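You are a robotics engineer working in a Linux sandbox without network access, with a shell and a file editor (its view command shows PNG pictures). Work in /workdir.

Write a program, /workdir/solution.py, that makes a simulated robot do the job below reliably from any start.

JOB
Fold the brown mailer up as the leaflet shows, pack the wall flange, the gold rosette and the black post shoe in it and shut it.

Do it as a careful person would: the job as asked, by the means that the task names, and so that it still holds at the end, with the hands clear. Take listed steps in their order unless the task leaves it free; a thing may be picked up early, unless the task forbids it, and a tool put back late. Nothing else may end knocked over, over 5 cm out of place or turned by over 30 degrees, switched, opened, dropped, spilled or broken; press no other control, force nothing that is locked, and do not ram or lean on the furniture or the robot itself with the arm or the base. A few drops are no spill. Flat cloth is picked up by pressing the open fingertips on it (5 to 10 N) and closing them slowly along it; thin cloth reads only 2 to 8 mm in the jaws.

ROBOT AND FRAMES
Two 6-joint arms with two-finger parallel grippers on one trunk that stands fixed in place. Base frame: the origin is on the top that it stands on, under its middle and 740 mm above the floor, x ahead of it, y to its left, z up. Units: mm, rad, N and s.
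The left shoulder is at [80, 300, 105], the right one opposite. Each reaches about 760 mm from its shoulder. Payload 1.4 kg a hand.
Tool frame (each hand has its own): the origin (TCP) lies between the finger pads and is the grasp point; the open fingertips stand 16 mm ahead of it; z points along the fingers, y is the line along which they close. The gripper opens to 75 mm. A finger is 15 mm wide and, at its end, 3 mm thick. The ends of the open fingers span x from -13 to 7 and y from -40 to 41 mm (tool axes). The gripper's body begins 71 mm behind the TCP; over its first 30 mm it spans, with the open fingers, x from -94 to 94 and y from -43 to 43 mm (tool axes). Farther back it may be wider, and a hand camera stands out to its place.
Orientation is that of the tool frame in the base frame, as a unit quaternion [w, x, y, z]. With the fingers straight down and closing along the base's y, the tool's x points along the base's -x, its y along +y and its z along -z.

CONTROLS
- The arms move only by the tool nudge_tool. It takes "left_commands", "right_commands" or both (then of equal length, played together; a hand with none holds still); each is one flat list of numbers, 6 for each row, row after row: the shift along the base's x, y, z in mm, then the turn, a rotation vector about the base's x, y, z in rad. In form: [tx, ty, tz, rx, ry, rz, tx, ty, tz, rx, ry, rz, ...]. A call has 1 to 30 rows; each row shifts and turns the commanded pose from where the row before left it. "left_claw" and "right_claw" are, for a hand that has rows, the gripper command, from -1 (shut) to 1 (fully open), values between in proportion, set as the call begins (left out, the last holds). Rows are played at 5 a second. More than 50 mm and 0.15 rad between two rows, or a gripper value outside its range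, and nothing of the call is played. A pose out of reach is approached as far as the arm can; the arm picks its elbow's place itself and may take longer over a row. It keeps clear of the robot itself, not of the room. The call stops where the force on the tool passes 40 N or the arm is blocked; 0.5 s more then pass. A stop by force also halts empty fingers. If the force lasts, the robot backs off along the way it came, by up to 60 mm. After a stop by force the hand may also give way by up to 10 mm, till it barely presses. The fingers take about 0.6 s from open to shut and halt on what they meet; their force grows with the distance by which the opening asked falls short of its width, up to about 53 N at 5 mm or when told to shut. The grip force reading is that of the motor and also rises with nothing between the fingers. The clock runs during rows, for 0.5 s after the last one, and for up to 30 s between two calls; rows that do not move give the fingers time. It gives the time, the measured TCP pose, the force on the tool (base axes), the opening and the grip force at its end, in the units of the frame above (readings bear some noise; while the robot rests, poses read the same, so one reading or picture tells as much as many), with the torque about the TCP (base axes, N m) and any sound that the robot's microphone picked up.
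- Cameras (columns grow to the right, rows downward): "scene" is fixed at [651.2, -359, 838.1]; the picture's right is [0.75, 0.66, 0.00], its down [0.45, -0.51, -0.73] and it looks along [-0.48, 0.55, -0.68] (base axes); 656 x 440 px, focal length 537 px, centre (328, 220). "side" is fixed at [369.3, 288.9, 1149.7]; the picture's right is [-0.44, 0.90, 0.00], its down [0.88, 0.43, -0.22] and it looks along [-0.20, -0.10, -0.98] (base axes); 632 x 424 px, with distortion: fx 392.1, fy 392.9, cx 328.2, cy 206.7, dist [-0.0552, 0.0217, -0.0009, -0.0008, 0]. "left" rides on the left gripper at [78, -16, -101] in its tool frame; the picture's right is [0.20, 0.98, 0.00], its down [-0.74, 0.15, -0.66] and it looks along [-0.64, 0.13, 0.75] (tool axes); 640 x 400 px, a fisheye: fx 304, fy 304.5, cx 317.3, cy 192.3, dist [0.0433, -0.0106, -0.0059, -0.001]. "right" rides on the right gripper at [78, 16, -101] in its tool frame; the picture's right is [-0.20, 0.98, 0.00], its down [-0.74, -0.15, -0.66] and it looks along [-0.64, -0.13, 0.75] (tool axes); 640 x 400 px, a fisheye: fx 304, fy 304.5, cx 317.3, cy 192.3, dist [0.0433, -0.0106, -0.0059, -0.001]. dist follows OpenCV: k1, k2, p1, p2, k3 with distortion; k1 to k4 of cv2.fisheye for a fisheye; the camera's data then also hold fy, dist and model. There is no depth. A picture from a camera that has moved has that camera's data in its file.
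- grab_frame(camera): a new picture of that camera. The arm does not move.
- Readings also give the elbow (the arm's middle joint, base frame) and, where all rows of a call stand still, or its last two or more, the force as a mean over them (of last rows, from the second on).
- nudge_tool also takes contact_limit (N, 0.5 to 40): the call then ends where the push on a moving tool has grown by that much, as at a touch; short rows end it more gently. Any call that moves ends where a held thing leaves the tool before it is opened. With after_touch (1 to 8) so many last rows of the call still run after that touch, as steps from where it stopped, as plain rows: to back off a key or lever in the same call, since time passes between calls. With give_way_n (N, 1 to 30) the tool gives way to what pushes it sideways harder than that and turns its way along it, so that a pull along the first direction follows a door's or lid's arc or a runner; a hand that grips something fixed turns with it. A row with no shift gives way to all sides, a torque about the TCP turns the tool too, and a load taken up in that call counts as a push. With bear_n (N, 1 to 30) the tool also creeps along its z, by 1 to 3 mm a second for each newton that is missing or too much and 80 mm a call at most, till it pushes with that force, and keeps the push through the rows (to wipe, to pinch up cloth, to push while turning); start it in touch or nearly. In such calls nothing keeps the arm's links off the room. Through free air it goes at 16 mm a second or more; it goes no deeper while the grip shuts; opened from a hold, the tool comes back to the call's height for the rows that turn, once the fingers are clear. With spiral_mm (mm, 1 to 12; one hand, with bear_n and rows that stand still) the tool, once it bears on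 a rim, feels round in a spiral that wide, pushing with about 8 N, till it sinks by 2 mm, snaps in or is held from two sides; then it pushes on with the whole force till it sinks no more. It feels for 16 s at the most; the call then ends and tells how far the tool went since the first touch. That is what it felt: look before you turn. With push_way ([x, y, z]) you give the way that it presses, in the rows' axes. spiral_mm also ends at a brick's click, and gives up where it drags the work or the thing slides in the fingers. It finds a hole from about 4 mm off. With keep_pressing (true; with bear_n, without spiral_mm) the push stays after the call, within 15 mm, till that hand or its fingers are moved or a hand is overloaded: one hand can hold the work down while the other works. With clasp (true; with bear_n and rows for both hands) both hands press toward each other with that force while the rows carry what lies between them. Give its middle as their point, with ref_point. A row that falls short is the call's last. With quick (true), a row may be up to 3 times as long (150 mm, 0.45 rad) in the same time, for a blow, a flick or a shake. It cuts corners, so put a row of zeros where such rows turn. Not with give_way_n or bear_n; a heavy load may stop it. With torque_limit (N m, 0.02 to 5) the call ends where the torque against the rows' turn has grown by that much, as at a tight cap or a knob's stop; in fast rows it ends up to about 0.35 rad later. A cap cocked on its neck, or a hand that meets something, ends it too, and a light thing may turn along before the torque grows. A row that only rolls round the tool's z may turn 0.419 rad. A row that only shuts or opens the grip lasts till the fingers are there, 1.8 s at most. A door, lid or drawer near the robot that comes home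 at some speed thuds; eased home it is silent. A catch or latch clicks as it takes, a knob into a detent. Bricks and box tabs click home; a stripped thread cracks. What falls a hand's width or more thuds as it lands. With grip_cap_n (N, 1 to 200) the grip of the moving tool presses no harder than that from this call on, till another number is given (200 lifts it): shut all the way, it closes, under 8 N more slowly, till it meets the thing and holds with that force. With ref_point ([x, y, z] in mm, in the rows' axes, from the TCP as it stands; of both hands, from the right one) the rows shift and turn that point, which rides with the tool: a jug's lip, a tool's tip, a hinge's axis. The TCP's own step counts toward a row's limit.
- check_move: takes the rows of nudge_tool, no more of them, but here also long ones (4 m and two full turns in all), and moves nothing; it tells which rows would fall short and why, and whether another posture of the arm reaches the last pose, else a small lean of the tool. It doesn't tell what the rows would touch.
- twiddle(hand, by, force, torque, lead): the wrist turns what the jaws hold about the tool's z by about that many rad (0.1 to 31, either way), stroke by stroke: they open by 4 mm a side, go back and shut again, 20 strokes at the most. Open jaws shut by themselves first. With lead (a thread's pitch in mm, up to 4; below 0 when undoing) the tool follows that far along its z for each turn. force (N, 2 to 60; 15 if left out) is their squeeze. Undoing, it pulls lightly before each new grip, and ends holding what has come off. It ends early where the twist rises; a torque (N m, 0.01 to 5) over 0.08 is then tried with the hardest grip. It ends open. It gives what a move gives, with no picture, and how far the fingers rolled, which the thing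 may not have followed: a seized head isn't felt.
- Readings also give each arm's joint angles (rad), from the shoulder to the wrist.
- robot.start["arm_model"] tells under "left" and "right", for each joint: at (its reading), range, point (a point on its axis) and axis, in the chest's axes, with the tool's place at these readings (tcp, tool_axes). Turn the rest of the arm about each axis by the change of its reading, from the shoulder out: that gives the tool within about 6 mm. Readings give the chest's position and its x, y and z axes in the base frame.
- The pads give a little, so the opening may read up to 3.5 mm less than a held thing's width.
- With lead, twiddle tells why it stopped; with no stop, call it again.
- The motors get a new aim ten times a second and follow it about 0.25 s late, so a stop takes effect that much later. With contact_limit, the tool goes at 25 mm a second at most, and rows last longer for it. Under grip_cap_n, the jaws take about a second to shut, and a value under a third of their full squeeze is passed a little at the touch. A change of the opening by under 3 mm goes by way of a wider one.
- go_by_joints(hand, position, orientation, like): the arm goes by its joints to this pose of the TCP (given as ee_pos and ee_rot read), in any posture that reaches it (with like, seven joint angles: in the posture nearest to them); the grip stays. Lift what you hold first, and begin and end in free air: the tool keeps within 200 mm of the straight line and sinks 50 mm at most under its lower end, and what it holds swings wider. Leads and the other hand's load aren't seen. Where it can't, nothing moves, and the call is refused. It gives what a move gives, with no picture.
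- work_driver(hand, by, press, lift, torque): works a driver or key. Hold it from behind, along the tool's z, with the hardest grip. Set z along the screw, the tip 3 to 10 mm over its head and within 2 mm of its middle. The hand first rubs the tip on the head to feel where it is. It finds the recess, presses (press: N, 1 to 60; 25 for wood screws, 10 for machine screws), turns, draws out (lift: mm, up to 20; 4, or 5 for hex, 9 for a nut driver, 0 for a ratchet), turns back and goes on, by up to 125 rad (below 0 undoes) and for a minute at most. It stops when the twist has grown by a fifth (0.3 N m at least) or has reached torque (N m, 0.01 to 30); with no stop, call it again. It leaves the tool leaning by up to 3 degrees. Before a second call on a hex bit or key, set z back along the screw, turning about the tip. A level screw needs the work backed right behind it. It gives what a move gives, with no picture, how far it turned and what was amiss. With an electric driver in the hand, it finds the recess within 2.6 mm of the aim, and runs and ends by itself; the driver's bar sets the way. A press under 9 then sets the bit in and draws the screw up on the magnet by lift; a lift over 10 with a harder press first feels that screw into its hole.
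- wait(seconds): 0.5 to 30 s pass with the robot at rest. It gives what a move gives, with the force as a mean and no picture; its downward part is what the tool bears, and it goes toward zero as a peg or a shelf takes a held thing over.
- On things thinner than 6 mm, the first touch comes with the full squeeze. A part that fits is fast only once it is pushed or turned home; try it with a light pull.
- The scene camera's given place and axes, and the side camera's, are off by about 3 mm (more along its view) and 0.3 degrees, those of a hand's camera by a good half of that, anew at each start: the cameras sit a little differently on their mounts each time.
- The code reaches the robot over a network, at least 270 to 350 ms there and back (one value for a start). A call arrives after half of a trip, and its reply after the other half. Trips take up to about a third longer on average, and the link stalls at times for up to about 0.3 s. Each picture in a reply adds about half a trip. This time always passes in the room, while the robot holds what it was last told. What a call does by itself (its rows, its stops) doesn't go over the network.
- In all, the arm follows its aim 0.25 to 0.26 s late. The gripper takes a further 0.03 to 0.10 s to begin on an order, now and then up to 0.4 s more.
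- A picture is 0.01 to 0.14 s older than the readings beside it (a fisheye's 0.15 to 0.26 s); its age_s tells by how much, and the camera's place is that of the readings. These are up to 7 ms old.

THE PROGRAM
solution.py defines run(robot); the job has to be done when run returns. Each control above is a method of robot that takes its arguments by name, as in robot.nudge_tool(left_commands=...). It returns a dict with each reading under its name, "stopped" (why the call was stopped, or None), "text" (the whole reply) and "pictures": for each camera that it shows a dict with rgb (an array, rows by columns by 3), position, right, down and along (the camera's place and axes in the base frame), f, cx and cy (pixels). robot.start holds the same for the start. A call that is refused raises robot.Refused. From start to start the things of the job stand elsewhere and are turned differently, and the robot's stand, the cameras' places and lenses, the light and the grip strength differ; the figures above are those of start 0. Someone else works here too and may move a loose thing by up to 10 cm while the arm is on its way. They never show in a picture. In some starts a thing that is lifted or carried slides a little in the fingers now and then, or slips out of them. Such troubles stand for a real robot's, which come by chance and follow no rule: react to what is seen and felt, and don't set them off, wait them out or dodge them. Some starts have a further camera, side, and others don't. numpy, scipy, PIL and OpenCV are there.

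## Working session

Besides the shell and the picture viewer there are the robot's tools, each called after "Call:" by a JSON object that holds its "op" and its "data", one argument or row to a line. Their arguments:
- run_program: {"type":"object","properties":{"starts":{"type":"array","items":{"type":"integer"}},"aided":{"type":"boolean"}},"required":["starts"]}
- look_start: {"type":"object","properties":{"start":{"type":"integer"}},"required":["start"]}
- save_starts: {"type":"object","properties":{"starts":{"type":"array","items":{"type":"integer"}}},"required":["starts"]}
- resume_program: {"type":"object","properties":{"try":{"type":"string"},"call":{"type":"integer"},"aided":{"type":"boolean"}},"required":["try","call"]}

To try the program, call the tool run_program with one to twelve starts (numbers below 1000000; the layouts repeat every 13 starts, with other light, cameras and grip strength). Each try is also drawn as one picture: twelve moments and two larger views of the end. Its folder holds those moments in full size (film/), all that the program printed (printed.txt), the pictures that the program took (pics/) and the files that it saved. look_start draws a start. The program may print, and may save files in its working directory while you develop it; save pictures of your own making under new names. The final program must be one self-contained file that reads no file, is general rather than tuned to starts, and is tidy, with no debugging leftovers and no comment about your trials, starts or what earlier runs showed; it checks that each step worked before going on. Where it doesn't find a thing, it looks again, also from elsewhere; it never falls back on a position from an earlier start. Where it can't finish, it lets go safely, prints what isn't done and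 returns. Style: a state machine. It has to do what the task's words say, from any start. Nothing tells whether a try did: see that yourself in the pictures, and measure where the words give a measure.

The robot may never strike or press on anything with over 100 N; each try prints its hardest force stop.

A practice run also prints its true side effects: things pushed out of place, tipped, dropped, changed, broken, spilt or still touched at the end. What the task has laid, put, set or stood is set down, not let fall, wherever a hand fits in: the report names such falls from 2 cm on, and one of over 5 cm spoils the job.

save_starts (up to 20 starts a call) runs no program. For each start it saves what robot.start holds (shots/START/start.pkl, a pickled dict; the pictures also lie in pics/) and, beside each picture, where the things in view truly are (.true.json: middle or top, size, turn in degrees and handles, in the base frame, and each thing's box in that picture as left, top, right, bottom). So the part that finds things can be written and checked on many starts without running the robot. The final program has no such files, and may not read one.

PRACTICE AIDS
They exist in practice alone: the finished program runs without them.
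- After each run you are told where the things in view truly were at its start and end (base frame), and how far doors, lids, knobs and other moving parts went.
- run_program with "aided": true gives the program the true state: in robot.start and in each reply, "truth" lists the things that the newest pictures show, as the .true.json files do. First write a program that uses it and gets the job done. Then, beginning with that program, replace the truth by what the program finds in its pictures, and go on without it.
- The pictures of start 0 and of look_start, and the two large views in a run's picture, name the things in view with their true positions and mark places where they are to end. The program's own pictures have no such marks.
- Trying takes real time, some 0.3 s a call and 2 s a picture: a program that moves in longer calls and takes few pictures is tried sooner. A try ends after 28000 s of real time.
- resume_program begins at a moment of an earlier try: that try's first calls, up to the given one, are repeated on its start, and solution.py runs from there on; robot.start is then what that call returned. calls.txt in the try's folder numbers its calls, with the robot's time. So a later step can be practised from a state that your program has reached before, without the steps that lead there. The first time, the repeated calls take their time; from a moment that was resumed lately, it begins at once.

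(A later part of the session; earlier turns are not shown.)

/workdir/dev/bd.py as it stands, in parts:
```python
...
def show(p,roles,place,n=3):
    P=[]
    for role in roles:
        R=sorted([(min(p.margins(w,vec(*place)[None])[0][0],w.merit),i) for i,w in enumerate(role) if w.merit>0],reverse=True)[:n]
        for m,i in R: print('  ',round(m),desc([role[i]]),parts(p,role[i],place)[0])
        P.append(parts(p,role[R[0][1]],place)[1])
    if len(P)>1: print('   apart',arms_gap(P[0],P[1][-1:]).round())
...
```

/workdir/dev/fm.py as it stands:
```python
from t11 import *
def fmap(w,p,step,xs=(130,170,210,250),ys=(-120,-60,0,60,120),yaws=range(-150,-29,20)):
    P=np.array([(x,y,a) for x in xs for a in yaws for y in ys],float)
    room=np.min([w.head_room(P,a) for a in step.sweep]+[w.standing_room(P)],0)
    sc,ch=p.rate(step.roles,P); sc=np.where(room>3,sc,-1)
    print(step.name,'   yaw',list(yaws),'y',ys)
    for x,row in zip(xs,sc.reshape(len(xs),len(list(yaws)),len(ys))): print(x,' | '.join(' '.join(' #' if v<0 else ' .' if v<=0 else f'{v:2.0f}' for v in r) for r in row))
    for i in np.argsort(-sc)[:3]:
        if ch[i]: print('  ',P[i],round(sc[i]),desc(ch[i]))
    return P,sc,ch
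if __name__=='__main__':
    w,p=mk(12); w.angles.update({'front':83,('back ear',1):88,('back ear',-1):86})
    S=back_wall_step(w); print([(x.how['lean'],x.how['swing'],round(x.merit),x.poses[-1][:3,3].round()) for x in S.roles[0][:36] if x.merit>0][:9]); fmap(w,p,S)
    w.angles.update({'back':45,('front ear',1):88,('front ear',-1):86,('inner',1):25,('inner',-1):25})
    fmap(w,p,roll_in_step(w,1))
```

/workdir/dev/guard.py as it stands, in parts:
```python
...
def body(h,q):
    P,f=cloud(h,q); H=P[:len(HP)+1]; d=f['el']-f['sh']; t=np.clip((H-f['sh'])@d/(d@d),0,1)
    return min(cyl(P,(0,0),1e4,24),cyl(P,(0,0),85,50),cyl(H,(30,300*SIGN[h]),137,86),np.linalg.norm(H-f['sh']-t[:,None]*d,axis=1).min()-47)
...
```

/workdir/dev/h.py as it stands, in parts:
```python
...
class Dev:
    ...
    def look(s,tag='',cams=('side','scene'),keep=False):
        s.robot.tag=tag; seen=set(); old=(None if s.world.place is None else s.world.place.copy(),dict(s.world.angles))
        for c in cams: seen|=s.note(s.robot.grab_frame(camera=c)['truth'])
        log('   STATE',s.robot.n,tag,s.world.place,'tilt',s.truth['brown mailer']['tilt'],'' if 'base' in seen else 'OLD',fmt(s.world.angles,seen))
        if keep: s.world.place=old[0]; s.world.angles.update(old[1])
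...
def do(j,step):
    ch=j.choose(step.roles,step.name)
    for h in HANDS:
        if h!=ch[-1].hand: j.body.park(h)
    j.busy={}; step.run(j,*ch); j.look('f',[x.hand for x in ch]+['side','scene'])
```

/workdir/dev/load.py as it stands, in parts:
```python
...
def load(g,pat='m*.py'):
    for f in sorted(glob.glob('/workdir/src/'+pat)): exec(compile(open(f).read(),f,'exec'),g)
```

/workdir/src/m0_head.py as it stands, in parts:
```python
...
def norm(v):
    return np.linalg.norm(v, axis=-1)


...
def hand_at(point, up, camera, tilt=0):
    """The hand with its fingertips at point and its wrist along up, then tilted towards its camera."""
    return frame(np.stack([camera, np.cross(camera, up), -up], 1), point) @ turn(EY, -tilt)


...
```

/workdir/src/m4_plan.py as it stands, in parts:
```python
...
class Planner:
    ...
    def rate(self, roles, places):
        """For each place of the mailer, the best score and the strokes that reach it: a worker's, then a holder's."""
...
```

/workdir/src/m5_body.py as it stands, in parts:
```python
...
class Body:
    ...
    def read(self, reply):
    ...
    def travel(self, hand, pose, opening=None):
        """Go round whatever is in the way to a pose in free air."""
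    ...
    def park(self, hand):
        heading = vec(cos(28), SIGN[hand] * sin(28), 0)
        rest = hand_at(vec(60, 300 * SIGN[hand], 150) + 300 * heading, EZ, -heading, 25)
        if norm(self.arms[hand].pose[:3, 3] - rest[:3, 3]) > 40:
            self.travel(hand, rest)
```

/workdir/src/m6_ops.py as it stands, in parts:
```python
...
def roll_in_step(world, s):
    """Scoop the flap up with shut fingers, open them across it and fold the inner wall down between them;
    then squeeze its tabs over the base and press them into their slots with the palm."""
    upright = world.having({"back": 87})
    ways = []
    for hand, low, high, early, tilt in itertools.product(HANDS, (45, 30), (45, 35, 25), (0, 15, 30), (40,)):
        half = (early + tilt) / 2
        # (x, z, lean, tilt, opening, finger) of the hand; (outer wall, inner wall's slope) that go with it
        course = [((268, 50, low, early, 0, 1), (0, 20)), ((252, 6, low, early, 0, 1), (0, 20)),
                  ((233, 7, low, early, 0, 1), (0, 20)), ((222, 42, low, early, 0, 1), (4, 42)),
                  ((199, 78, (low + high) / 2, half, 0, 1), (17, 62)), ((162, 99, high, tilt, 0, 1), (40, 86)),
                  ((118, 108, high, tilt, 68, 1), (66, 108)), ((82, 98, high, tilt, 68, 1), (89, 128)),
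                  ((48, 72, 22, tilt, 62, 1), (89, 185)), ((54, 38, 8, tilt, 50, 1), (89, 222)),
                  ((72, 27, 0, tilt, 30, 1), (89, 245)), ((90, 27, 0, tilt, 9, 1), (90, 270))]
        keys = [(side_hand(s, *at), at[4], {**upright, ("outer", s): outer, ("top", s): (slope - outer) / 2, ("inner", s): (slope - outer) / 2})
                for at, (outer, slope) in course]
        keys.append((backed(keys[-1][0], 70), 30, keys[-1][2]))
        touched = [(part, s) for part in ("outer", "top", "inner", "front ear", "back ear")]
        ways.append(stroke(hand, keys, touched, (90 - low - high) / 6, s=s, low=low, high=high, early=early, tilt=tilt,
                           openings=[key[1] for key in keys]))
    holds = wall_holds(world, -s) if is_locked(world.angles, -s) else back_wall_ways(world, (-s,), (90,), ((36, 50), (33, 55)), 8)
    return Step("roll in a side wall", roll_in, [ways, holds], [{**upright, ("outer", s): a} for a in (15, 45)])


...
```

```bash
cd /workdir; cat dev/h.py dev/bd.py dev/load.py dev/t11.py lg.sh last.sh; cat dev/cam.py dev/lib1.py
```

```text
"""dev harness: truth-based looks, logging"""
import sys,os,pickle,glob,time,traceback
sys.path.insert(0,'/workdir/dev')
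from load import load
load(globals())
np.set_printoptions(precision=1,suppress=True,linewidth=200)
LOG=open('log.txt','w')
def log(*a): print(*a,file=LOG,flush=True)
NAMES={'front wall':'front','back wall':'back','lid':'lid','tuck flap':'tuck'}
for w,s in (('left',-1),('right',1)):
    for a,b in (('front ear','front ear'),('back ear','back ear'),('outer wall','outer'),('wall top','top'),('inner wall','inner'),('lid wing','wing')): NAMES[w+' '+a]=(b,s)
def short(n): return n if isinstance(n,str) else ('R' if n[1]>0 else 'L')+{'front ear':'Fe','back ear':'Be','outer':'o','top':'t','inner':'i','wing':'w'}[n[0]]
def fmt(a,seen=None): return ' '.join(f"{short(n)}={v:.0f}{'' if seen is None or n in seen else '?'}" for n,v in a.items() if abs(v)>1)
class Spy:
    def __init__(s,r): s.r=r; s.n=0; s.start=dict(r.start); s.Refused=r.Refused; s.shots=[]; s.tag=''; s.last=r.start
    def __getattr__(s,n):
        def f(**k):
            r=getattr(s.r,n)(**k); s.n+=1; s.text=r['text']
            if 'left_ee_pos' in r: s.last=r
            if n=='nudge_tool':
                ex={a:str(b)[:200] for a,b in r.items() if b and('out of reach' in a or a=='stopped' or 'sound' in a or 'heard' in a)}
                s.job.body.read(r); log(s.n,*[s.job.tips(h) for h in HANDS if h+'_commands' in k],ex or '')
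                if 'click' in r['text'] or 'thud' in r['text']: log('   SOUND',[l for l in r['text'].split('\n') if 'click' in l or 'thud' in l])
            if n=='grab_frame':
                c=k['camera']; p=r['pictures'][c]
                pickle.dump(dict(cam=c,tag=s.tag,pic=p,truth=r.get('truth'),read={a:b for a,b in s.last.items() if a not in('pictures','truth','text')}),open(f'p{s.n:03d}.pkl','wb'))
                cv2.imwrite(f's{s.n:03d}_{c}_{s.tag}.png',p['rgb'][:,:,::-1])
            return r
        return f
class Dev:
    def __init__(s,robot):
        s.robot=Spy(robot); s.robot.job=s; s.world=World(); s.truth={}
        s.start=int(os.getcwd().split('start')[-1].split('_')[0]); resumed='arm_model' not in robot.start
        if 'left_ee_pos' not in s.robot.start: s.robot.start=s.robot.wait(seconds=.5)
        s.body=Body(s.robot,s.world); s.planner=s.body.planner
        for h,x in pickle.load(open(f'/workdir/dev/cal{s.start}.pkl','rb')).items(): s.body.arms[h].offsets=x
        s.note(robot.start.get('truth') or []); s.world.free_x=(-190,700)
        for f in glob.glob(f'/workdir/shots/{s.start}/pics/*.true.json'):
            import json
            for t in json.load(open(f))['things']:
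                if t['name']=='leaflet' and t['centre'][0]>0: s.world.free_x=(-400,436)
                if t['name']=='gold rosette': s.world.board=on_table([*t['centre'][:2],t['yaw']])
    def tips(s,h):
        a=s.body.arms[h]; B=np.eye(4) if s.world.place is None else s.world.pose; P=inverse(B)@a.pose; t=carry(P,np.array([[0,a.opening/2,0],[0,-a.opening/2,0]]))
        f=lambda v,d=0:','.join(f'{x:.{d}f}' for x in v)
        return f"{h[0].upper()} ({f(t[0,:2])},{t[0,2]:.1f})({f(t[1,:2])},{t[1,2]:.1f}) up({f(-P[:3,2],2)}) F({f(B[:3,:3].T@a.force)}) w{a.opening:.1f} g{s.body.reply.get(h+'_grip_force',0):.0f}"
    def note(s,T):
        seen=set()
        for t in T:
            s.truth[t['name']]=t; n=NAMES.get(t['name'].replace('brown mailer ',''))
            if n: s.world.angles[n]=t['now']; seen.add(n)
            if n and kind(n)=='back ear' and s.truth.get('brown mailer',{}).get('tilt',0)<2 and 'back' not in seen and s.world.place is not None:
                a=n[1]*-1*np.array(t['axis'])@s.world.pose[:3,:3]; s.world.angles['back']=np.degrees(np.arctan2(a[2],a[1])); seen.add('back')
            if t['name']=='brown mailer': s.world.place=vec(*t['centre'][:2],t['yaw']); seen.add('base')
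        return seen
    def look(s,tag='',cams=('side','scene'),keep=False):
        s.robot.tag=tag; seen=set(); old=(None if s.world.place is None else s.world.place.copy(),dict(s.world.angles))
        for c in cams: seen|=s.note(s.robot.grab_frame(camera=c)['truth'])
        log('   STATE',s.robot.n,tag,s.world.place,'tilt',s.truth['brown mailer']['tilt'],'' if 'base' in seen else 'OLD',fmt(s.world.angles,seen))
        if keep: s.world.place=old[0]; s.world.angles.update(old[1])
    def peek(s,h): s.look('p',s.peeks or (h,),keep=True)
    peeks=None
    def confirm(s,h): s.look('c',(h,))
    def choose(s,roles,tag=''):
        t=time.time(); sc,ch=s.planner.rate(roles,s.world.place[None])
        if ch[0] is None: raise Setback(('no way',tag,[max(w.merit for w in r) for r in roles]))
        log('   WAY',tag,sc.round(1),[(w.hand,round(float(w.merit),1),{k:round(float(v),1) for k,v in w.how.items() if np.isscalar(v) and not isinstance(v,str)},w.poses[1 if len(w.poses)>1 else 0][:3,3]) for w in ch[0]],f'{time.time()-t:.1f}s')
        return ch[0]
    def err(s,h,pose):
        e=s.body.arms[h].pose; log('   err',h,s.world.pose[:3,:3].T@(e[:3,3]-pose[:3,3]),s.world.pose[:3,:3].T@np.degrees(rotvec(e[:3,:3]@pose[:3,:3].T)))
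def guarded(f):
    def run(robot):
        j=Dev(robot)
        try: f(j)
        except Exception as e:
            log('STOP',repr(e),[(os.path.basename(x.filename),x.lineno) for x in traceback.extract_tb(e.__traceback__)]); j.look('stop')
    return run

def desc(ch): return ' | '.join(f'{w.hand} m{w.merit:.0f} '+' '.join(short(v) if k=='name' else f'{k}={v:.0f}' for k,v in w.how.items() if k=='name' or np.isscalar(v) and k not in('opening','approach','thickness','span'))+f' {w.poses[1][:3,3].round()}' for w in ch)
def arrange(j,make):
    w,p=j.world,j.planner
    for n in range(5):
        t=time.time(); v,st,ch,legs=p.choose(make(w),n<3)
        if st is None: raise Setback('no way')
        if not legs: break
        log('   MOVE',st.name,'to',legs[-1][1][-1],round(v,1),f'{time.time()-t:.0f}s')
        for way,path in legs:
            log('   leg',way.hand,way.how.get('name'),len(path),path[0],path[-1]); attempt(j,lambda j,way:slide(j,way,path),way); j.look('moved',(way.hand,'side'))
            d=w.place-path[-1]
            if norm(vec(d[0],d[1],2*wrap(d[2])))>25: break
    for h in HANDS:
        if h!=ch[-1].hand: j.body.park(h)
    log('   WAY',st.name,round(v,1),desc(ch),f'{time.time()-t:.0f}s'); return st,ch
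def attempt(j,f,*a):
    j.busy={}
    try: f(j,*a)
    except Setback as e:
        log('   SETBACK',e,j.robot.text[:170] if 'reach' in str(e) else ''); w=list(j.busy.values())[-1]; j.planner.shunned.append((w.hand,j.world.pose@w.poses[-1])); j.bad=getattr(j,'bad',0)+1
        if j.bad>4: raise GiveUp('setbacks')
        for h in list(j.busy)[::-1]:
            j.body.grip({h:max(30,j.body.arms[h].opening+10)}); j.body.play({h:[j.body.arms[h].aim+j.body.aim_for(h,backed(j.body.arms[h].pose,45))-j.body.arms[h].q]})
def advance(j,make,until=None,n=30):
    names=[]
    for k in range(n):
        S=make(j.world)
        if not S or S[0].name==until: break
        names.append(str(sorted(x.name for x in S))+str(len(S)))
        if names[-5:].count(names[-1])>4 or abs(j.truth["brown mailer"]["tilt"])>8: raise GiveUp("no progress")
        st,ch=arrange(j,make); attempt(j,st.run,*ch); j.look('f',[x.hand for x in ch]+['side','scene'])
def goto(j,target):
    w,p=j.world,j.planner; target=vec(*target)
    for k in range(2):
        d=w.place-target; d[2]=wrap(d[2])
        if np.abs(d*(1,1,2)).max()<10: return
        F=Floor(p,sliding_holds(w)); D=F.grid-target; D[...,2]=wrap(D[...,2]); D=norm(D*(1,.6,2)); c=np.unravel_index((D+.05*F.effort).argmin(),F.effort.shape)
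        if D[c]>25: raise GiveUp(('no path',F.grid[c]))
        legs=F.legs(c) or [(j.choose([sliding_holds(w)])[0],w.place[None].copy())]
        legs[-1]=(legs[-1][0],np.vstack([legs[-1][1],target]))
        for way,path in legs:
            log('   leg',way.hand,way.how.get('name'),len(path),path[0],path[-1]); attempt(j,lambda j,way:slide(j,way,path),way); j.look('moved',(way.hand,'side'))
def do(j,step):
    ch=j.choose(step.roles,step.name)
    for h in HANDS:
        if h!=ch[-1].hand: j.body.park(h)
    j.busy={}; step.run(j,*ch); j.look('f',[x.hand for x in ch]+['side','scene'])
from fm import *
def parts(p,way,place):
    poses=on_table(vec(*place))@way.poses; q,slack=p.arms[way.hand].solve(poses); L=forward(way.hand,q)
    pts=guarded_points(way.hand,L); own=pts[...,:len(GUARDED)+1,:]
    sh,up=L.points[1][...,None,:],(L.points[2]-L.points[1])[...,None,:]; t=np.clip(((own-sh)*up).sum(-1,keepdims=True)/UPPER_ARM**2,0,1)
    G={'pole':cylinder_gap(pts,(0,0),8,1e4)-GUARD_RADII,'foot':cylinder_gap(pts,(0,0),50,85),'base':np.minimum(cylinder_gap(own,(30,300),92,137),cylinder_gap(own,(30,-300),92,137)),'upper':norm(own-sh-t*up)-47}
    jm=np.degrees(np.minimum(q-JOINT_LOW,JOINT_HIGH-q)); k=np.unravel_index(jm.argmin(),jm.shape)
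    return f"J{k[1]+1}@{k[0]}={jm.min():.0f} slack={slack.min():.0f} "+' '.join(f"{n}={g.min():.0f}@{np.unravel_index(g.argmin(),g.shape)[0]}p{np.unravel_index(g.argmin(),g.shape)[1]}" for n,g in G.items() if g.min()<60),pts
def show(p,roles,place,n=3):
    P=[]
    for role in roles:
        R=sorted([(min(p.margins(w,vec(*place)[None])[0][0],w.merit),i) for i,w in enumerate(role) if w.merit>0],reverse=True)[:n]
        for m,i in R: print('  ',round(m),desc([role[i]]),parts(p,role[i],place)[0])
        P.append(parts(p,role[R[0][1]],place)[1])
    if len(P)>1: print('   apart',arms_gap(P[0],P[1][-1:]).round())
if __name__=='__main__':
    w,p=mk(12); w.angles.update({'front':87,'back':45,('back ear',1):88,('back ear',-1):88,('front ear',1):88,('front ear',-1):86,('inner',1):15,('inner',-1):15})
    S=roll_in_step(w,1)
    for pl in ((226,0,-86),(226,0,-90),(226,0,-94)): print(pl); show(p,S.roles,pl,2)
    S=roll_in_step(w,-1); print('refused'); show(p,S.roles[1:],(239,-97,-94))
import glob
def source(pat='m*.py'): return ''.join(open(f).read() for f in sorted(glob.glob('/workdir/src/'+pat)))
def load(g,pat='m*.py'):
    for f in sorted(glob.glob('/workdir/src/'+pat)): exec(compile(open(f).read(),f,'exec'),g)
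from h import *
import json
LAY={}
for s in range(13):
    for f in glob.glob(f'/workdir/shots/{s}/pics/*.true.json'):
        for t in json.load(open(f))['things']:
            if t['name']=='brown mailer': LAY.setdefault(s,{})['p']=vec(*t['centre'][:2],t['yaw'])
            if t['name']=='gold rosette': LAY.setdefault(s,{})['b']=on_table([*t['centre'][:2],t['yaw']])
def mk(s=None):
    w=World(); w.free_x=(-400,436) if s in(7,8,11,12,None) else (-190,700); w.board=None if s is None else LAY[s]['b']; return w,Planner({h:Arm(h) for h in HANDS},w)
if __name__=='__main__':
    w,p=mk(); P=np.array([LAY[s]['p'] for s in range(13)])
    for n in ('front',('back ear',1),('back ear',-1),('inner',1),('inner',-1)):
        t=time.time(); a=p.rate(prise_ways(w,n),P); b=p.rate(crease_ways(w,n,88),P)
        print(n,round(time.time()-t,1)); print('  prise ',a[0].round(),[c and c[0].hand[0]+str(c[0].how['roll']) for c in a[1]]); print('  crease',b[0].round(),[c and c[0].hand[0] for c in b[1]])
        print('  room  ',w.standing_room(P,w.having({n:60})).round())
W=${W:-170} /workdir/last.sh | sed -E 's/ [A-Za-z]+=[-0-9]+\?//g; s/ up\(([^)]*)\)/ u(\1)/; s/0\.([0-9][0-9])/.\1/g'; date
#!/bin/bash
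# usage: last.sh [cols scale glob]
d=$(ls -d /workdir/runs/* | tail -1); echo $d
sed -E "s, R\[[^]]*\] F\[[^]]*\] w75 $,," $d/log.txt > /tmp/l.txt; cut -c1-${W:-260} /tmp/l.txt | sed -e 's/the force on the tool changed by as much.*/touch/' | grep -E "${G:-.}"
[ -n "$1" ] && python3 /workdir/mont.py /workdir/v/a.png $1 $2 $d/s${3:-??_*}.png
import numpy as np, cv2
def camR(p): return np.array([p['right'],p['down'],p['along']],float)
def lens(p,c):
    """camera-frame points -> pixels"""
    c=np.asarray(c,float); x,y,z=c[...,0],c[...,1],c[...,2]
    fy=p.get('fy',p['f']); d=p.get('dist')
    if p.get('model')=='fisheye':
        r=np.hypot(x,y)+1e-9; t=np.arctan2(r,z); t2=t*t
        k=t*(1+t2*(d[0]+t2*(d[1]+t2*(d[2]+t2*d[3]))))/r
        k=np.where(t>1.35,1e3,k)
        u,v=x*k,y*k
    else:
        z=np.where(z<1,1e-3,z); u,v=x/z,y/z
        if d is not None:
            r2=np.minimum(u*u+v*v,2.0); k=1+r2*(d[0]+r2*(d[1]+r2*d[4]))
            u,v=u*k+2*d[2]*u*v+d[3]*(r2+2*u*u),v*k+d[2]*(r2+2*v*v)+2*d[3]*u*v
    return np.stack([p['f']*u+p['cx'],fy*v+p['cy']],-1)
def project(p,X): return lens(p,(np.asarray(X,float)-p['position'])@camR(p).T)
def ray(p,uv):
    uv=np.asarray(uv,float); fy=p.get('fy',p['f']); d=p.get('dist')
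    a=np.stack([(uv[...,0]-p['cx'])/p['f'],(uv[...,1]-p['cy'])/fy],-1)
    if p.get('model')=='fisheye':
        r=np.linalg.norm(a,axis=-1)+1e-12; t=r.copy()
        for _ in range(12):
            t2=t*t; t=r/(1+t2*(d[0]+t2*(d[1]+t2*(d[2]+t2*d[3]))))
        c=np.concatenate([a*(np.sin(t)/r)[...,None],np.cos(t)[...,None]],-1)
    else:
        c=np.concatenate([a,np.ones_like(a[...,:1])],-1)
        if d is not None:
            for _ in range(8):
                e=lens(p,c*1000)-uv; c[...,0]-=e[...,0]/p['f']; c[...,1]-=e[...,1]/fy
        c/=np.linalg.norm(c,axis=-1,keepdims=True)
    return c@camR(p)
def onplane(p,uv,z):
    r=ray(p,uv); return p['position']+r*((z-p['position'][2])/r[...,2:3])
def ortho(p,o,ex,ey,xs,ys):
    X=np.asarray(o,float)+xs[None,:,None]*np.asarray(ex,float)+ys[:,None,None]*np.asarray(ey,float)
    uv=project(p,X).astype(np.float32)
    return cv2.remap(p['rgb'],uv[...,0],uv[...,1],cv2.INTER_CUBIC)
from lib0 import *
from cam import *
from scipy.ndimage import map_coordinates
KQ=np.array([80,80,80,10,10,10.])
half=[(0,-117),(7,-120),(10,-127),(95,-127),(95,-125.5),(123,-123.5),(147,-108.5),(147,-63),(143,-59.5),(98,-57),(169,-57.5),(169,-53),(176,-53),(245,-48),(245,-41),(248.5,-41),(248.5,-19),(245,-19),(245,19),(248.5,19),(248.5,41),(245,41),(245,48),(176,53),(169,53),(169,57.5),(98,57),(143,59.5),(147,63),(147,108.5),(123,123.5),(95,125.5),(87,130.5),(97,132),(108,136.5),(120,144),(127,150),(140,165),(149,177.5),(149,208),(87,229.5),(87,237),(82.5,237),(82.5,281),(77,295),(62.5,301),(0,301)]
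poly=np.array(half+[(-x,y) for x,y in half[::-1]],float)
pts=[];nr=[]
for a,b in zip(poly,np.roll(poly,-1,0)):
    L=np.linalg.norm(b-a)
    if L<8: continue
    d=(b-a)/L
    for t in np.arange(3,L-2,4):
        q=a+d*t
        if 50<abs(q[1])<60 and 95<abs(q[0])<150: continue
        pts.append([*q,3]); nr.append([d[1],-d[0],0])
pts=np.array(pts); nr=np.array(nr)
def fitflat(p,O,B):
    g=cv2.GaussianBlur(p['rgb'].astype(np.float32),(0,0),0.8); g=np.log(g[...,0]+g[...,1]+10)
    dark=cv2.dilate(((p['rgb'][...,0].astype(int)-p['rgb'][...,2]<18)).astype(np.uint8),np.ones((5,5)))
    R=camR(p)@B; c=B.T@(p['position']-O)
    for rng in (25,25,16,10,6,4,3,2,2):
        f=lambda x,X: lens(p,(X-c-x[:3])@(R@Ro.from_rotvec(x[3:]/200).as_matrix().T).T)
        z=np.zeros(6); uv=f(z,pts); t=f(z,pts+np.cross([0,0,1],nr))-uv; n=np.stack([t[:,1],-t[:,0]],1); n/=np.linalg.norm(n,axis=1)[:,None]+1e-9
        n*=np.sign(((f(z,pts+nr)-uv)*n).sum(1))[:,None]
        s=np.arange(-rng,rng+.1,.25); S=uv[:,None]+s[None,:,None]*n[:,None]
        G=lambda S:map_coordinates(g,[S[...,1],S[...,0]],order=1,mode='nearest')
        e=G(S-n[:,None])-G(S+n[:,None]); D=map_coordinates(dark,[S[...,1],S[...,0]],order=0,mode='constant',cval=1); e[D>0]=0
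        k=e.argmax(1); r=s[k]; ok=(e.max(1)>0.12)&(k>0)&(k<len(s)-1)
        J=np.stack([((f(np.eye(6)[i]*.1,pts)-uv)*n).sum(1)*10 for i in range(6)],1)[ok]; r=r[ok]; x=np.zeros(6)
        for it in range(15):
            w=1/(1+((r-J@x)/max(.6,rng/5))**2)**2 if it else np.ones(len(r))
            x=np.linalg.solve(J.T@(J*w[:,None])+np.eye(6)*(.02*rng**2 if rng>8 else .01),J.T@(w*r))
        c=c+x[:3]; R=R@Ro.from_rotvec(x[3:]/200).as_matrix().T
    return c,R,ok.sum(),np.median(abs(r))
def loaded(h,pose,F,tip=(0,0,0),M=(0,0,0)):
    q,m=ik(h,*pose); J=jac(h,q,tip)
    return fk(h,q+(J[:3].T@np.asarray(F,float)/1000+J[3:].T@np.asarray(M,float))/KQ)
class Bot(Bot):
    def __init__(s,robot):
        super().__init__(robot); s.fix={h:(np.zeros(3),np.eye(3)) for h in SIGN}
    def calib(s,h):
        """tool-frame correction: true = read * fix"""
        s.last=s.r.wait(seconds=0.5); p=s.shot(h,'cal'); c,R,n,res=fitflat(p,s.O,s.B)
        D=(s.B@R.T)@camR(p); pr,Rr=s.pose(h)
        pt=s.W(c)+D@(pr-p['position']); Rt=D@Rr
        s.fix[h]=(Rr.T@(pt-pr),Rr.T@Rt)
        log('   CAL',h,n,round(res,2),pt-pr,np.degrees(rv(D)))
    def true(s,h):
        p,R=s.pose(h); d,E=s.fix[h]; return p+R@d,R@E
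    def aim(s,h,pose,F=None,tip=(0,0,0)):
        d,E=s.fix[h]; R=pose[1]@E.T; g=(pose[0]-R@d,R)
        return g if F is None else loaded(h,g,F,tip)
    def tipat(s,h,tip):
        p,R=s.true(h); return s.B.T@(p+R@np.array(tip,float)-s.O)
```

```bash
cd /workdir/dev; cat > t21.py <<'E'
from bd import *
import re
src=open('/workdir/src/m6_ops.py').read()
w,p=mk(12); w.angles.update({'front':87,'back':45,('back ear',1):88,('back ear',-1):88,('front ear',1):88,('front ear',-1):86,('inner',1):15,('inner',-1):15})
for a,b,c in (((48,72,22,62),(54,38,8,50),(72,27,0,30)),((50,72,26,62),(56,40,17,50),(72,28,8,30)),((56,74,24,62),(60,42,14,48),(74,29,6,30))):
    s2=src.replace('(48, 72, 22, tilt, 62, 1)','(%d,%d,%d,tilt,%d,1)'%a).replace('(54, 38, 8, tilt, 50, 1)','(%d,%d,%d,tilt,%d,1)'%b).replace('(72, 27, 0, tilt, 30, 1)','(%d,%d,%d,tilt,%d,1)'%c)
    import h; exec(s2,h.__dict__)
    S=h.roll_in_step(w,1); print(a,b,c)
    for pl in ((228,0,-90),): show(p,S.roles,pl,2); print(p.rate(S.roles,vec(*pl)[None])[0])
E
python3 t21.py; cd /workdir; G='STATE|WAY|SOUND|STOP|SETB' ; tail -60 runs/058*/log.txt | cut -c1-190 | sed -E 's/ [A-Za-z]+=[-0-9]+\?//g; s/0\.([0-9][0-9])/.\1/g' | tail -36
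```

```text
(48, 72, 22, 62) (54, 38, 8, 50) (72, 27, 0, 30)
   13 right m13 s=1 low=45 high=45 early=0 tilt=40 [252.  16.   6.] J3@7=11 slack=6 pole=55@12p8 foot=47@9p8 base=22@2p8 upper=14@3p8
   11 right m11 s=1 low=45 high=35 early=0 tilt=40 [252.  16.   6.] J4@0=18 slack=14 pole=55@12p8 foot=47@9p8 base=22@2p8 upper=14@3p8
   24 left m24 LBe lean=52 swing=90 up=55 [-95.  73.  54.] J4@0=15 slack=15 foot=58@3p8
   14 left m14 LBe lean=52 swing=90 up=50 [-95.  67.  52.] J4@0=15 slack=15 foot=56@3p8
   apart [230. 227. 209. 189. 155. 112.  96.  67.  34.  -7.  -7.  -2.  21.]
[4.3]
(50, 72, 26, 62) (56, 40, 17, 50) (72, 28, 8, 30)
   12 right m12 s=1 low=45 high=45 early=0 tilt=40 [252.  16.   6.] J3@7=11 slack=6 pole=55@12p8 foot=52@12p8 base=22@2p8 upper=14@3p8
   11 right m11 s=1 low=45 high=35 early=0 tilt=40 [252.  16.   6.] J4@0=18 slack=14 pole=55@12p8 foot=52@12p8 base=22@2p8 upper=14@3p8
   24 left m24 LBe lean=52 swing=90 up=55 [-95.  73.  54.] J4@0=15 slack=15 foot=58@3p8
   14 left m14 LBe lean=52 swing=90 up=50 [-95.  67.  52.] J4@0=15 slack=15 foot=56@3p8
   apart [230. 227. 209. 189. 155. 112.  96.  67.  38.  14.   2.  -2.  21.]
[9.2]
(56, 74, 24, 62) (60, 42, 14, 48) (74, 29, 6, 30)
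   14 right m14 s=1 low=45 high=45 early=0 tilt=40 [252.  16.   6.] J3@7=11 slack=6 pole=55@12p8 foot=52@12p8 base=22@2p8 upper=14@3p8
   12 right m12 s=1 low=45 high=35 early=0 tilt=40 [252.  16.   6.] J4@0=18 slack=14 pole=55@12p8 foot=52@12p8 base=22@2p8 upper=14@3p8
   24 left m24 LBe lean=52 swing=90 up=55 [-95.  73.  54.] J4@0=15 slack=15 foot=58@3p8
   14 left m14 LBe lean=52 swing=90 up=50 [-95.  67.  52.] J4@0=15 slack=15 foot=56@3p8
   apart [230. 227. 209. 189. 155. 112.  96.  67.  41.  11.  -0.  -2.  21.]
[9.2]
6 L (-105,67,56.7)(-82,67,56.8) up(-.01,-.06,1.00) F(0,1,0) w23.4 g0 
7 L (-95,67,54.9)(-92,67,55.0) up(-.01,-.05,1.00) F(-0,-0,-0) w2.4 g23 
8 L (-95,67,54.9)(-92,67,55.0) up(-.01,-.05,1.00) F(-1,-0,0) w2.4 g23 
9 L (-97,67,54.9)(-90,67,55.0) up(-.01,-.05,1.00) F(1,-1,0) w7.1 g0 
10 L (-95,67,54.9)(-93,67,55.0) up(-.01,-.05,1.00) F(0,-2,-0) w1.8 g57 
11 L (-95,25,48.2)(-93,25,48.3) up(-.04,-.72,.69) F(2,-1,7) w1.8 g57 
12 R (270,19,50.1)(270,19,50.0) up(.70,-.02,.71) F(1,-1,1) w0.1 g43 
   STATE 13 c [227.   2. -85.] tilt 0  front=87 back=88 Ri=19 LFe=87 LBe=86 Li=14
15 R (253,16,7.4)(253,16,7.3) up(.70,-.01,.71) F(-0,-1,0) w0.1 g43 
16 R (234,17,5.8)(234,17,5.7) up(.70,-.01,.71) F(2,1,0) w0.1 g44 
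17 R (223,17,37.7)(223,17,37.6) up(.70,-.01,.71) F(0,-0,-1) w0.1 g44 
18 R (201,19,76.5)(201,19,76.5) up(.59,-.36,.72) F(1,1,-0) w0.1 g44 
19 R (165,19,99.8)(165,19,99.7) up(.42,-.66,.62) F(3,-0,0) w0.1 g44 
20 R (119,19,109.4)(175,18,70.5) up(.43,-.65,.62) F(1,-0,-1) w68.1 g0 
21 R (82,19,101.2)(138,19,62.1) up(.44,-.66,.62) F(2,-0,1) w68.1 g0 
22 R (69,19,81.5)(109,20,61.8) up(.34,-.66,.67) F(2,0,1) w44.4 g0 
23 R (65,19,54.5)(101,19,46.0) up(.18,-.66,.73) F(-0,1,2) w37.4 g1 
24 R (69,19,37.5)(99,18,36.9) up(.01,-.65,.76) F(0,1,2) w29.7 g1 
25 R (88,18,39.7)(97,18,39.6) up(.00,-.65,.76) F(-0,1,0) w8.9 g40 
   STATE 26 p [227.   5. -86.] tilt 0  back=88 RFe=90 RBe=90 Ro=90 Rt=74 Ri=106 LFe=87 LBe=87
27 R (87,18,38.9)(99,18,38.8) up(.00,-.65,.76) F(-0,-1,-0) w12.6 g0 
   STATE 28 p [227.   5. -86.] tilt 0  back=88 RFe=90 RBe=90 Ro=90 Rt=77 Ri=102 LFe=87 LBe=87
29 R (87,11,15.4)(99,11,15.3) up(.01,-.62,.78) F(1,2,18) w12.6 g0 {'heard': 'click, click'}
   SOUND ['heard: click, click']
   STATE 30 p [227.   5. -86.] tilt 0  back=88 RFe=90 RBe=90 Ro=90 Rt=90 Ri=90 LFe=87 LBe=87
31 R (88,11,15.1)(98,11,15.0) up(.01,-.62,.79) F(0,1,17) w9.4 g24 
   STATE 32 p [226.   5. -86.] tilt 0  back=88 RFe=90 RBe=90 Ro=90 Rt=90 Ri=90 LFe=87 LBe=87
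33 R (88,11,15.2)(97,11,15.2) up(.02,-.62,.79) F(1,1,18) w9.0 g38 
   STATE 34 p [226.   5. -86.] tilt 0  back=88 RFe=90 RBe=90 Ro=90 Rt=90 Ri=90 LFe=87 LBe=87
35 R (86,11,15.3)(98,11,15.1) up(.02,-.62,.79) F(-1,0,18) w12.6 g0 
   STATE 36 p [226.   5. -86.] tilt 0  back=88 RFe=90 RBe=90 Ro=90 Rt=90 Ri=90 LFe=87 LBe=87
37 R (87,16,33.2)(100,16,33.2) up(.00,-.65,.76) F(1,-1,-3) w12.7 g1 
38 R (73,17,35.6)(113,17,35.4) up(.00,-.65,.76) F(-1,-0,0) w40.0 g0 
39 R (73,-27,86.5)(113,-27,86.6) up(-.00,-.65,.76) F(1,1,-1) w40.0 g0 
   STATE 40 p [227.   5. -86.] tilt 0  back=88 RFe=90 RBe=90 Ro=90 Rt=90 Ri=90 LFe=87 LBe=87
   STATE 42 f [227.   5. -86.] tilt 0  back=88 RFe=90 RBe=90 Ro=90 Rt=90 Ri=90 LFe=87 LBe=87
```

```bash
cd /workdir; python3 - <<'E'
s=open('src/m6_ops.py').read()
s=s.replace('(48, 72, 22, tilt, 62, 1)','(52, 72, 26, tilt, 62, 1)').replace('(54, 38, 8, tilt, 50, 1)','(58, 40, 17, tilt, 50, 1)').replace('(72, 27, 0, tilt, 30, 1)','(73, 28, 8, tilt, 30, 1)')
open('src/m6_ops.py','w').write(s)
E
cat > solution.py <<'E'
import sys; sys.path.insert(0,'/workdir/dev')
from h import *
@guarded
def run(j):
    j.look('a',('side','left')); j.peeks=('side',)
    w=j.world
    w.angles.update({('inner',1):19,('inner',-1):14,('back ear',1):89})
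    for s in (1,-1):
        do(j,roll_in_step(w,s))
    j.body.park(LEFT)
    for n in ('wall flange','gold rosette','black post shoe'):
        c=vec(*j.truth[n]['centre']); d=c-(60,-300,0); d[2]=0; d/=norm(d)
        j.body.travel(RIGHT,hand_at(c+50*EZ-10*d,EZ,-d,25),75); j.look('part',(RIGHT,))
E
ls runs | tail -12 | tr '\n' ' '
```

```text
048_start12 049_start12 050_start12 051_start12 052_start12 053_start12 054_start12 055_start12 056_start12 057_start12 058_start12 059_start12 
```

Call:
{"op": "resume_program", "data": {
  "try": "050_start12",
  "call": 400,
  "aided": true
}}

```text
start 12: the program ran to its end; ended at 927 s after 35 calls; force stops 0; side effects: fittings box right inner is still touched; picture: runs/060_start12/film.png
truly, at the start (base frame, mm): brown mailer middle [132.0, -75.0, 2.0], turned -97.0 degrees; wall flange middle [171.0, -455.0, 24.0], turned -122.0 degrees; brown mailer inside top [136.0, -76.0, 3.0], turned -97.0 degrees; gold rosette middle [243.0, -500.0, 24.0], turned -122.0 degrees; black post shoe middle [315.0, -545.0, 23.0], turned -122.0 degrees; order board middle [243.0, -500.0, 8.0], turned -122.0 degrees; brown mailer left lid wing middle [326.0, 16.0, 2.0], turned to 0.0 degrees (shut 90.0, open 0.0); brown mailer left inner wall middle [157.0, 134.0, 2.0], turned to 0.0 degrees (shut 90.0, open 0.0); brown mailer left back ear middle [236.0, 33.0, 2.0], turned to 0.0 degrees (shut 90.0, open 0.0); brown mailer left wall top middle [152.0, 96.0, 2.0], turned to 0.0 degrees (shut 90.0, open 0.0); brown mailer left outer wall middle [148.0, 58.0, 2.0], turned to -0.0 degrees (shut 90.0, open 0.0); brown mailer right inner wall middle [108.0, -285.0, 2.0], turned to 0.0 degrees (shut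 90.0, open 0.0); brown mailer right wall top middle [112.0, -247.0, 2.0], turned to 0.0 degrees (shut 90.0, open 0.0); brown mailer lid middle [314.0, -97.0, 2.0], turned to -0.0 degrees (shut 90.0, open 0.0); brown mailer tuck flap middle [400.0, -107.0, 2.0], turned to -0.0 degrees (shut 90.0, open 0.0); leaflet middle [540.0, -106.0, 133.0], turned -89.0 degrees
truly, at the end (base frame, mm): brown mailer middle [222.0, 8.0, 2.0], turned -88.0 degrees; wall flange middle [171.0, -455.0, 24.0], turned -122.0 degrees; brown mailer inside top [226.0, 8.0, 3.0], turned -88.0 degrees; gold rosette middle [243.0, -500.0, 24.0], turned -122.0 degrees; black post shoe middle [315.0, -545.0, 23.0], turned -122.0 degrees; brown mailer right wall top middle [226.0, -107.0, 74.0], turned to 39.3 degrees (shut 90.0, open 0.0); brown mailer right inner wall middle [225.0, -71.0, 70.0], turned to 75.6 degrees (shut 90.0, open 0.0); brown mailer left front ear middle [185.0, 102.0, 37.0], turned to 87.1 degrees (shut 90.0, open 0.0); brown mailer right front ear middle [192.0, -89.0, 37.0], turned to 87.7 degrees (shut 90.0, open 0.0); brown mailer right outer wall middle [226.0, -100.0, 36.0], turned to 75.5 degrees (shut 90.0, open 0.0); brown mailer left back ear middle [254.0, 104.0, 39.0], turned to 88.6 degrees (shut 90.0, open 0.0); brown mailer right back ear middle [261.0, -87.0, 39.0], turned to 87.1 degrees (shut 90.0, open 0.0); brown mailer left outer wall middle [217.0, 141.0, 2.0], turned to 0.4 degrees (shut 90.0, open 0.0); brown mailer left lid wing middle [291.0, 123.0, 126.0], turned to 0.4 degrees (shut 90.0, open 0.0); brown mailer right lid wing middle [299.0, -103.0, 126.0], turned to 0.5 degrees (shut 90.0, open 0.0); brown mailer left wall top middle [216.0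, 180.0, 2.0], turned to -0.8 degrees (shut 90.0, open 0.0)
truly, parts that move: brown mailer left lid wing turns from 90 (shut) to 0 (open) degrees: 0 at the start, 0 to 0.5 on the way, 0.4 at the end; brown mailer left inner wall turns from 90 (shut) to 0 (open) degrees: 0 at the start, 0 to 14.3 on the way, 14.3 at the end; brown mailer left back ear turns from 90 (shut) to 0 (open) degrees: 0 at the start, 0 to 89.2 on the way, 88.6 at the end; brown mailer left wall top turns from 90 (shut) to 0 (open) degrees: 0 at the start, -0.9 to 0 on the way, -0.8 at the end; brown mailer left outer wall turns from 90 (shut) to 0 (open) degrees: -0 at the start, -0 to 0.7 on the way, 0.4 at the end; brown mailer right inner wall turns from 90 (shut) to 0 (open) degrees: 0 at the start, 0 to 134.1 on the way, 75.6 at the end; brown mailer right wall top turns from 90 (shut) to 0 (open) degrees: 0 at the start, -0.6 to 72.9 on the way, 39.3 at the end; brown mailer lid turns from 90 (shut) to 0 (open) degrees: -0 at the start, -0.5 to -0 on the way, -0.5 at the end
```

```bash
cd /workdir; ./lg.sh
```

```text
/workdir/runs/060_start12
   STATE 2 a [223.   5. -87.] tilt 0  front=87 back=44 RFe=88 LFe=87 LBe=89 Li=14
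   WAY roll in a side wall [5.2] [('right', 12.6, {'s': 1.0, 'low': 45.0, 'high': 45.0, 'early': 0.0, 'tilt': 40.0}, array([252.,  16.,   6.])), ('left', 14.9, {'opening'
3 L (-105,64,105.5)(-82,64,105.7) u(-.01,-.06,1.00) F(-1,-2,-1) w23.4 g0 
   STATE 4 c [223.   5. -87.] tilt 0  front=87 back=44 LFe=87 LBe=89 Li=14
6 L (-105,68,56.8)(-82,68,57.0) u(-.01,-.06,1.00) F(-0,0,1) w23.4 g0 
7 L (-95,66,54.2)(-93,66,54.3) u(-.01,-.05,1.00) F(-0,-0,-0) w2.4 g24 
8 L (-95,67,54.2)(-93,67,54.3) u(-.01,-.05,1.00) F(-0,-1,0) w2.4 g24 
9 L (-97,66,54.2)(-90,66,54.3) u(-.01,-.05,1.00) F(-0,1,1) w6.8 g0 
10 L (-95,66,54.3)(-93,66,54.4) u(-.01,-.05,1.00) F(-0,-0,1) w2.0 g57 
11 L (-95,25,47.7)(-93,25,47.7) u(-.04,-.72,.69) F(-2,-1,5) w2.0 g57 
12 R (270,18,49.8)(270,18,49.8) u(.70,-.01,.71) F(2,0,1) w0.1 g43 
   STATE 13 c [227.   2. -85.] tilt 0  front=87 back=87 Ri=19 LFe=87 LBe=86 Li=14
15 R (165,19,99.2)(165,19,99.1) u(.52,-.66,.54) F(3,1,1) w0.1 g43 
16 R (79,20,108.3)(127,21,58.9) u(.55,-.67,.51) F(2,1,2) w68.4 g0 
17 R (47,25,84.3)(102,25,55.1) u(.35,-.68,.64) F(2,-0,1) w62.2 g0 
18 R (52,23,49.9)(100,23,33.6) u(.24,-.67,.70) F(1,-0,1) w50.2 g0 
19 R (67,22,34.9)(97,22,29.8) u(.12,-.66,.74) F(1,-1,1) w30.6 g1 
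20 R (88,22,29.9)(96,22,29.8) u(.01,-.67,.74) F(-1,2,-0) w8.1 g57 
   STATE 21 p [227.   5. -85.] tilt 0  back=88 RFe=90 RBe=90 Ro=90 Rt=57 Ri=123 LFe=87 LBe=86
22 R (85,20,30.1)(97,20,29.9) u(.01,-.66,.75) F(1,0,1) w12.0 g7 
23 R (85,13,16.8)(98,13,16.7) u(.02,-.62,.78) F(-1,1,20) w12.9 g1 
24 R (88,12,16.1)(97,12,16.0) u(.02,-.62,.78) F(1,2,19) w9.2 g18 
   STATE 25 p [227.   5. -86.] tilt 0  back=88 RFe=90 RBe=90 Ro=90 Rt=73 Ri=107 LFe=87 LBe=87
26 R (78,-26,78.6)(109,-26,78.4) u(.00,-.65,.76) F(1,1,-1) w30.4 g0 
27 L (-100,27,49.2)(-98,27,49.2) u(-.06,-.72,.69) F(1,-0,-0) w2.0 g56 
28 L (-111,27,49.3)(-87,25,49.4) u(-.06,-.72,.69) F(-0,-1,-1) w24.1 g0 
29 L (-113,-4,79.4)(-89,-6,79.7) u(-.07,-.71,.70) F(0,1,-1) w24.1 g0 
   STATE 33 f [222.   8. -88.] tilt 0  front=87 back=83 RFe=88 RBe=87 Ro=76 Rt=39 Ri=76 LFe=87 LBe=89
STOP Setback(('no way', 'roll in a side wall', [np.float64(12.613422850745884), np.float64(-5.517101677531887)])) [('h.py', 74), ('solution.py', 9), ('h.py', 122), ('h.py
   STATE 35 stop [222.   8. -88.] tilt 0  back=83 RFe=88 RBe=87 Ro=76 Rt=39 Ri=76 LFe=87 LBe=89
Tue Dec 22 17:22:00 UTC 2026
```

```bash
cd /workdir; cat dev/tab.py; cd dev; python3 tab.py; cd ..; ls runs/060*/; python3 - <<'E'
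import pickle,glob
for r,fs in (('060',('p021','p025')),('058',('p026','p028','p030'))):
  for f in fs:
    d=pickle.load(open(glob.glob(f'/workdir/runs/{r}*/{f}.pkl')[0],'rb'))
    print(r,f,[(t['name'].replace('brown mailer ',''),t.get('now')) for t in d['truth'] if 'right' in t['name'] or 'front' in t['name'] or 'back w' in t['name']])
E
```

```text
import pickle,glob,numpy as np,sys
d=sorted(glob.glob('/workdir/runs/*'))[-1]
for f in sorted(glob.glob(d+'/p*.pkl')):
  T={t['name'][13:]:t.get('now') for t in pickle.load(open(f,'rb'))['truth']}
  for w in ('right','left'):
    try: o,t,i=T[w+' outer wall'],T[w+' wall top'],T[w+' inner wall']
    except: continue
    if o+t+i<240: continue
    a=np.radians([o,o+t,o+t+i]); p=np.array([98.2,1.5])+sum(l*np.array([np.cos(x),np.sin(x)]) for l,x in zip((71,6.8,72),a))
    print(w,f[-7:-4],o,t,i,round(o+t+i,1),p.round(2))
right 021 90.4 56.6 122.9 269.9 [91.88  4.2 ]
right 025 90.2 72.9 107.2 270.3 [91.82  2.48]
calls.txt
film
film.png
log.txt
p001.pkl
p002.pkl
p004.pkl
p013.pkl
p021.pkl
p025.pkl
p030.pkl
p031.pkl
p032.pkl
p033.pkl
p034.pkl
p035.pkl
pics
printed.txt
s001_side_a.png
s002_left_a.png
s004_left_c.png
s013_right_c.png
s021_side_p.png
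s025_side_p.png
s030_right_f.png
s031_left_f.png
s032_side_f.png
s033_scene_f.png
s034_side_stop.png
s035_scene_stop.png
solution.py
060 p021 [('right inner wall', 122.9), ('right outer wall', 90.4), ('right back ear', 89.9), ('right wall top', 56.6), ('right front ear', 89.9), ('left front ear', 87.2), ('right lid wing', 0.5)]
060 p025 [('right outer wall', 90.2), ('right inner wall', 107.2), ('right back ear', 89.8), ('right front ear', 89.8), ('right wall top', 72.9), ('left front ear', 87.2), ('back wall', 87.8)]
058 p026 [('right inner wall', 106.3), ('right outer wall', 89.9), ('right wall top', 73.9), ('right back ear', 89.5), ('right front ear', 89.5), ('left front ear', 87.1), ('right lid wing', 0.5)]
058 p028 [('right inner wall', 102.0), ('right outer wall', 89.7), ('right wall top', 77.2), ('right back ear', 89.5), ('right front ear', 89.5), ('left front ear', 87.1), ('right lid wing', 0.5)]
058 p030 [('right outer wall', 89.8), ('right inner wall', 90.3), ('right back ear', 89.5), ('right front ear', 89.5), ('right wall top', 89.7), ('left front ear', 87.1), ('back wall', 87.9)]
```

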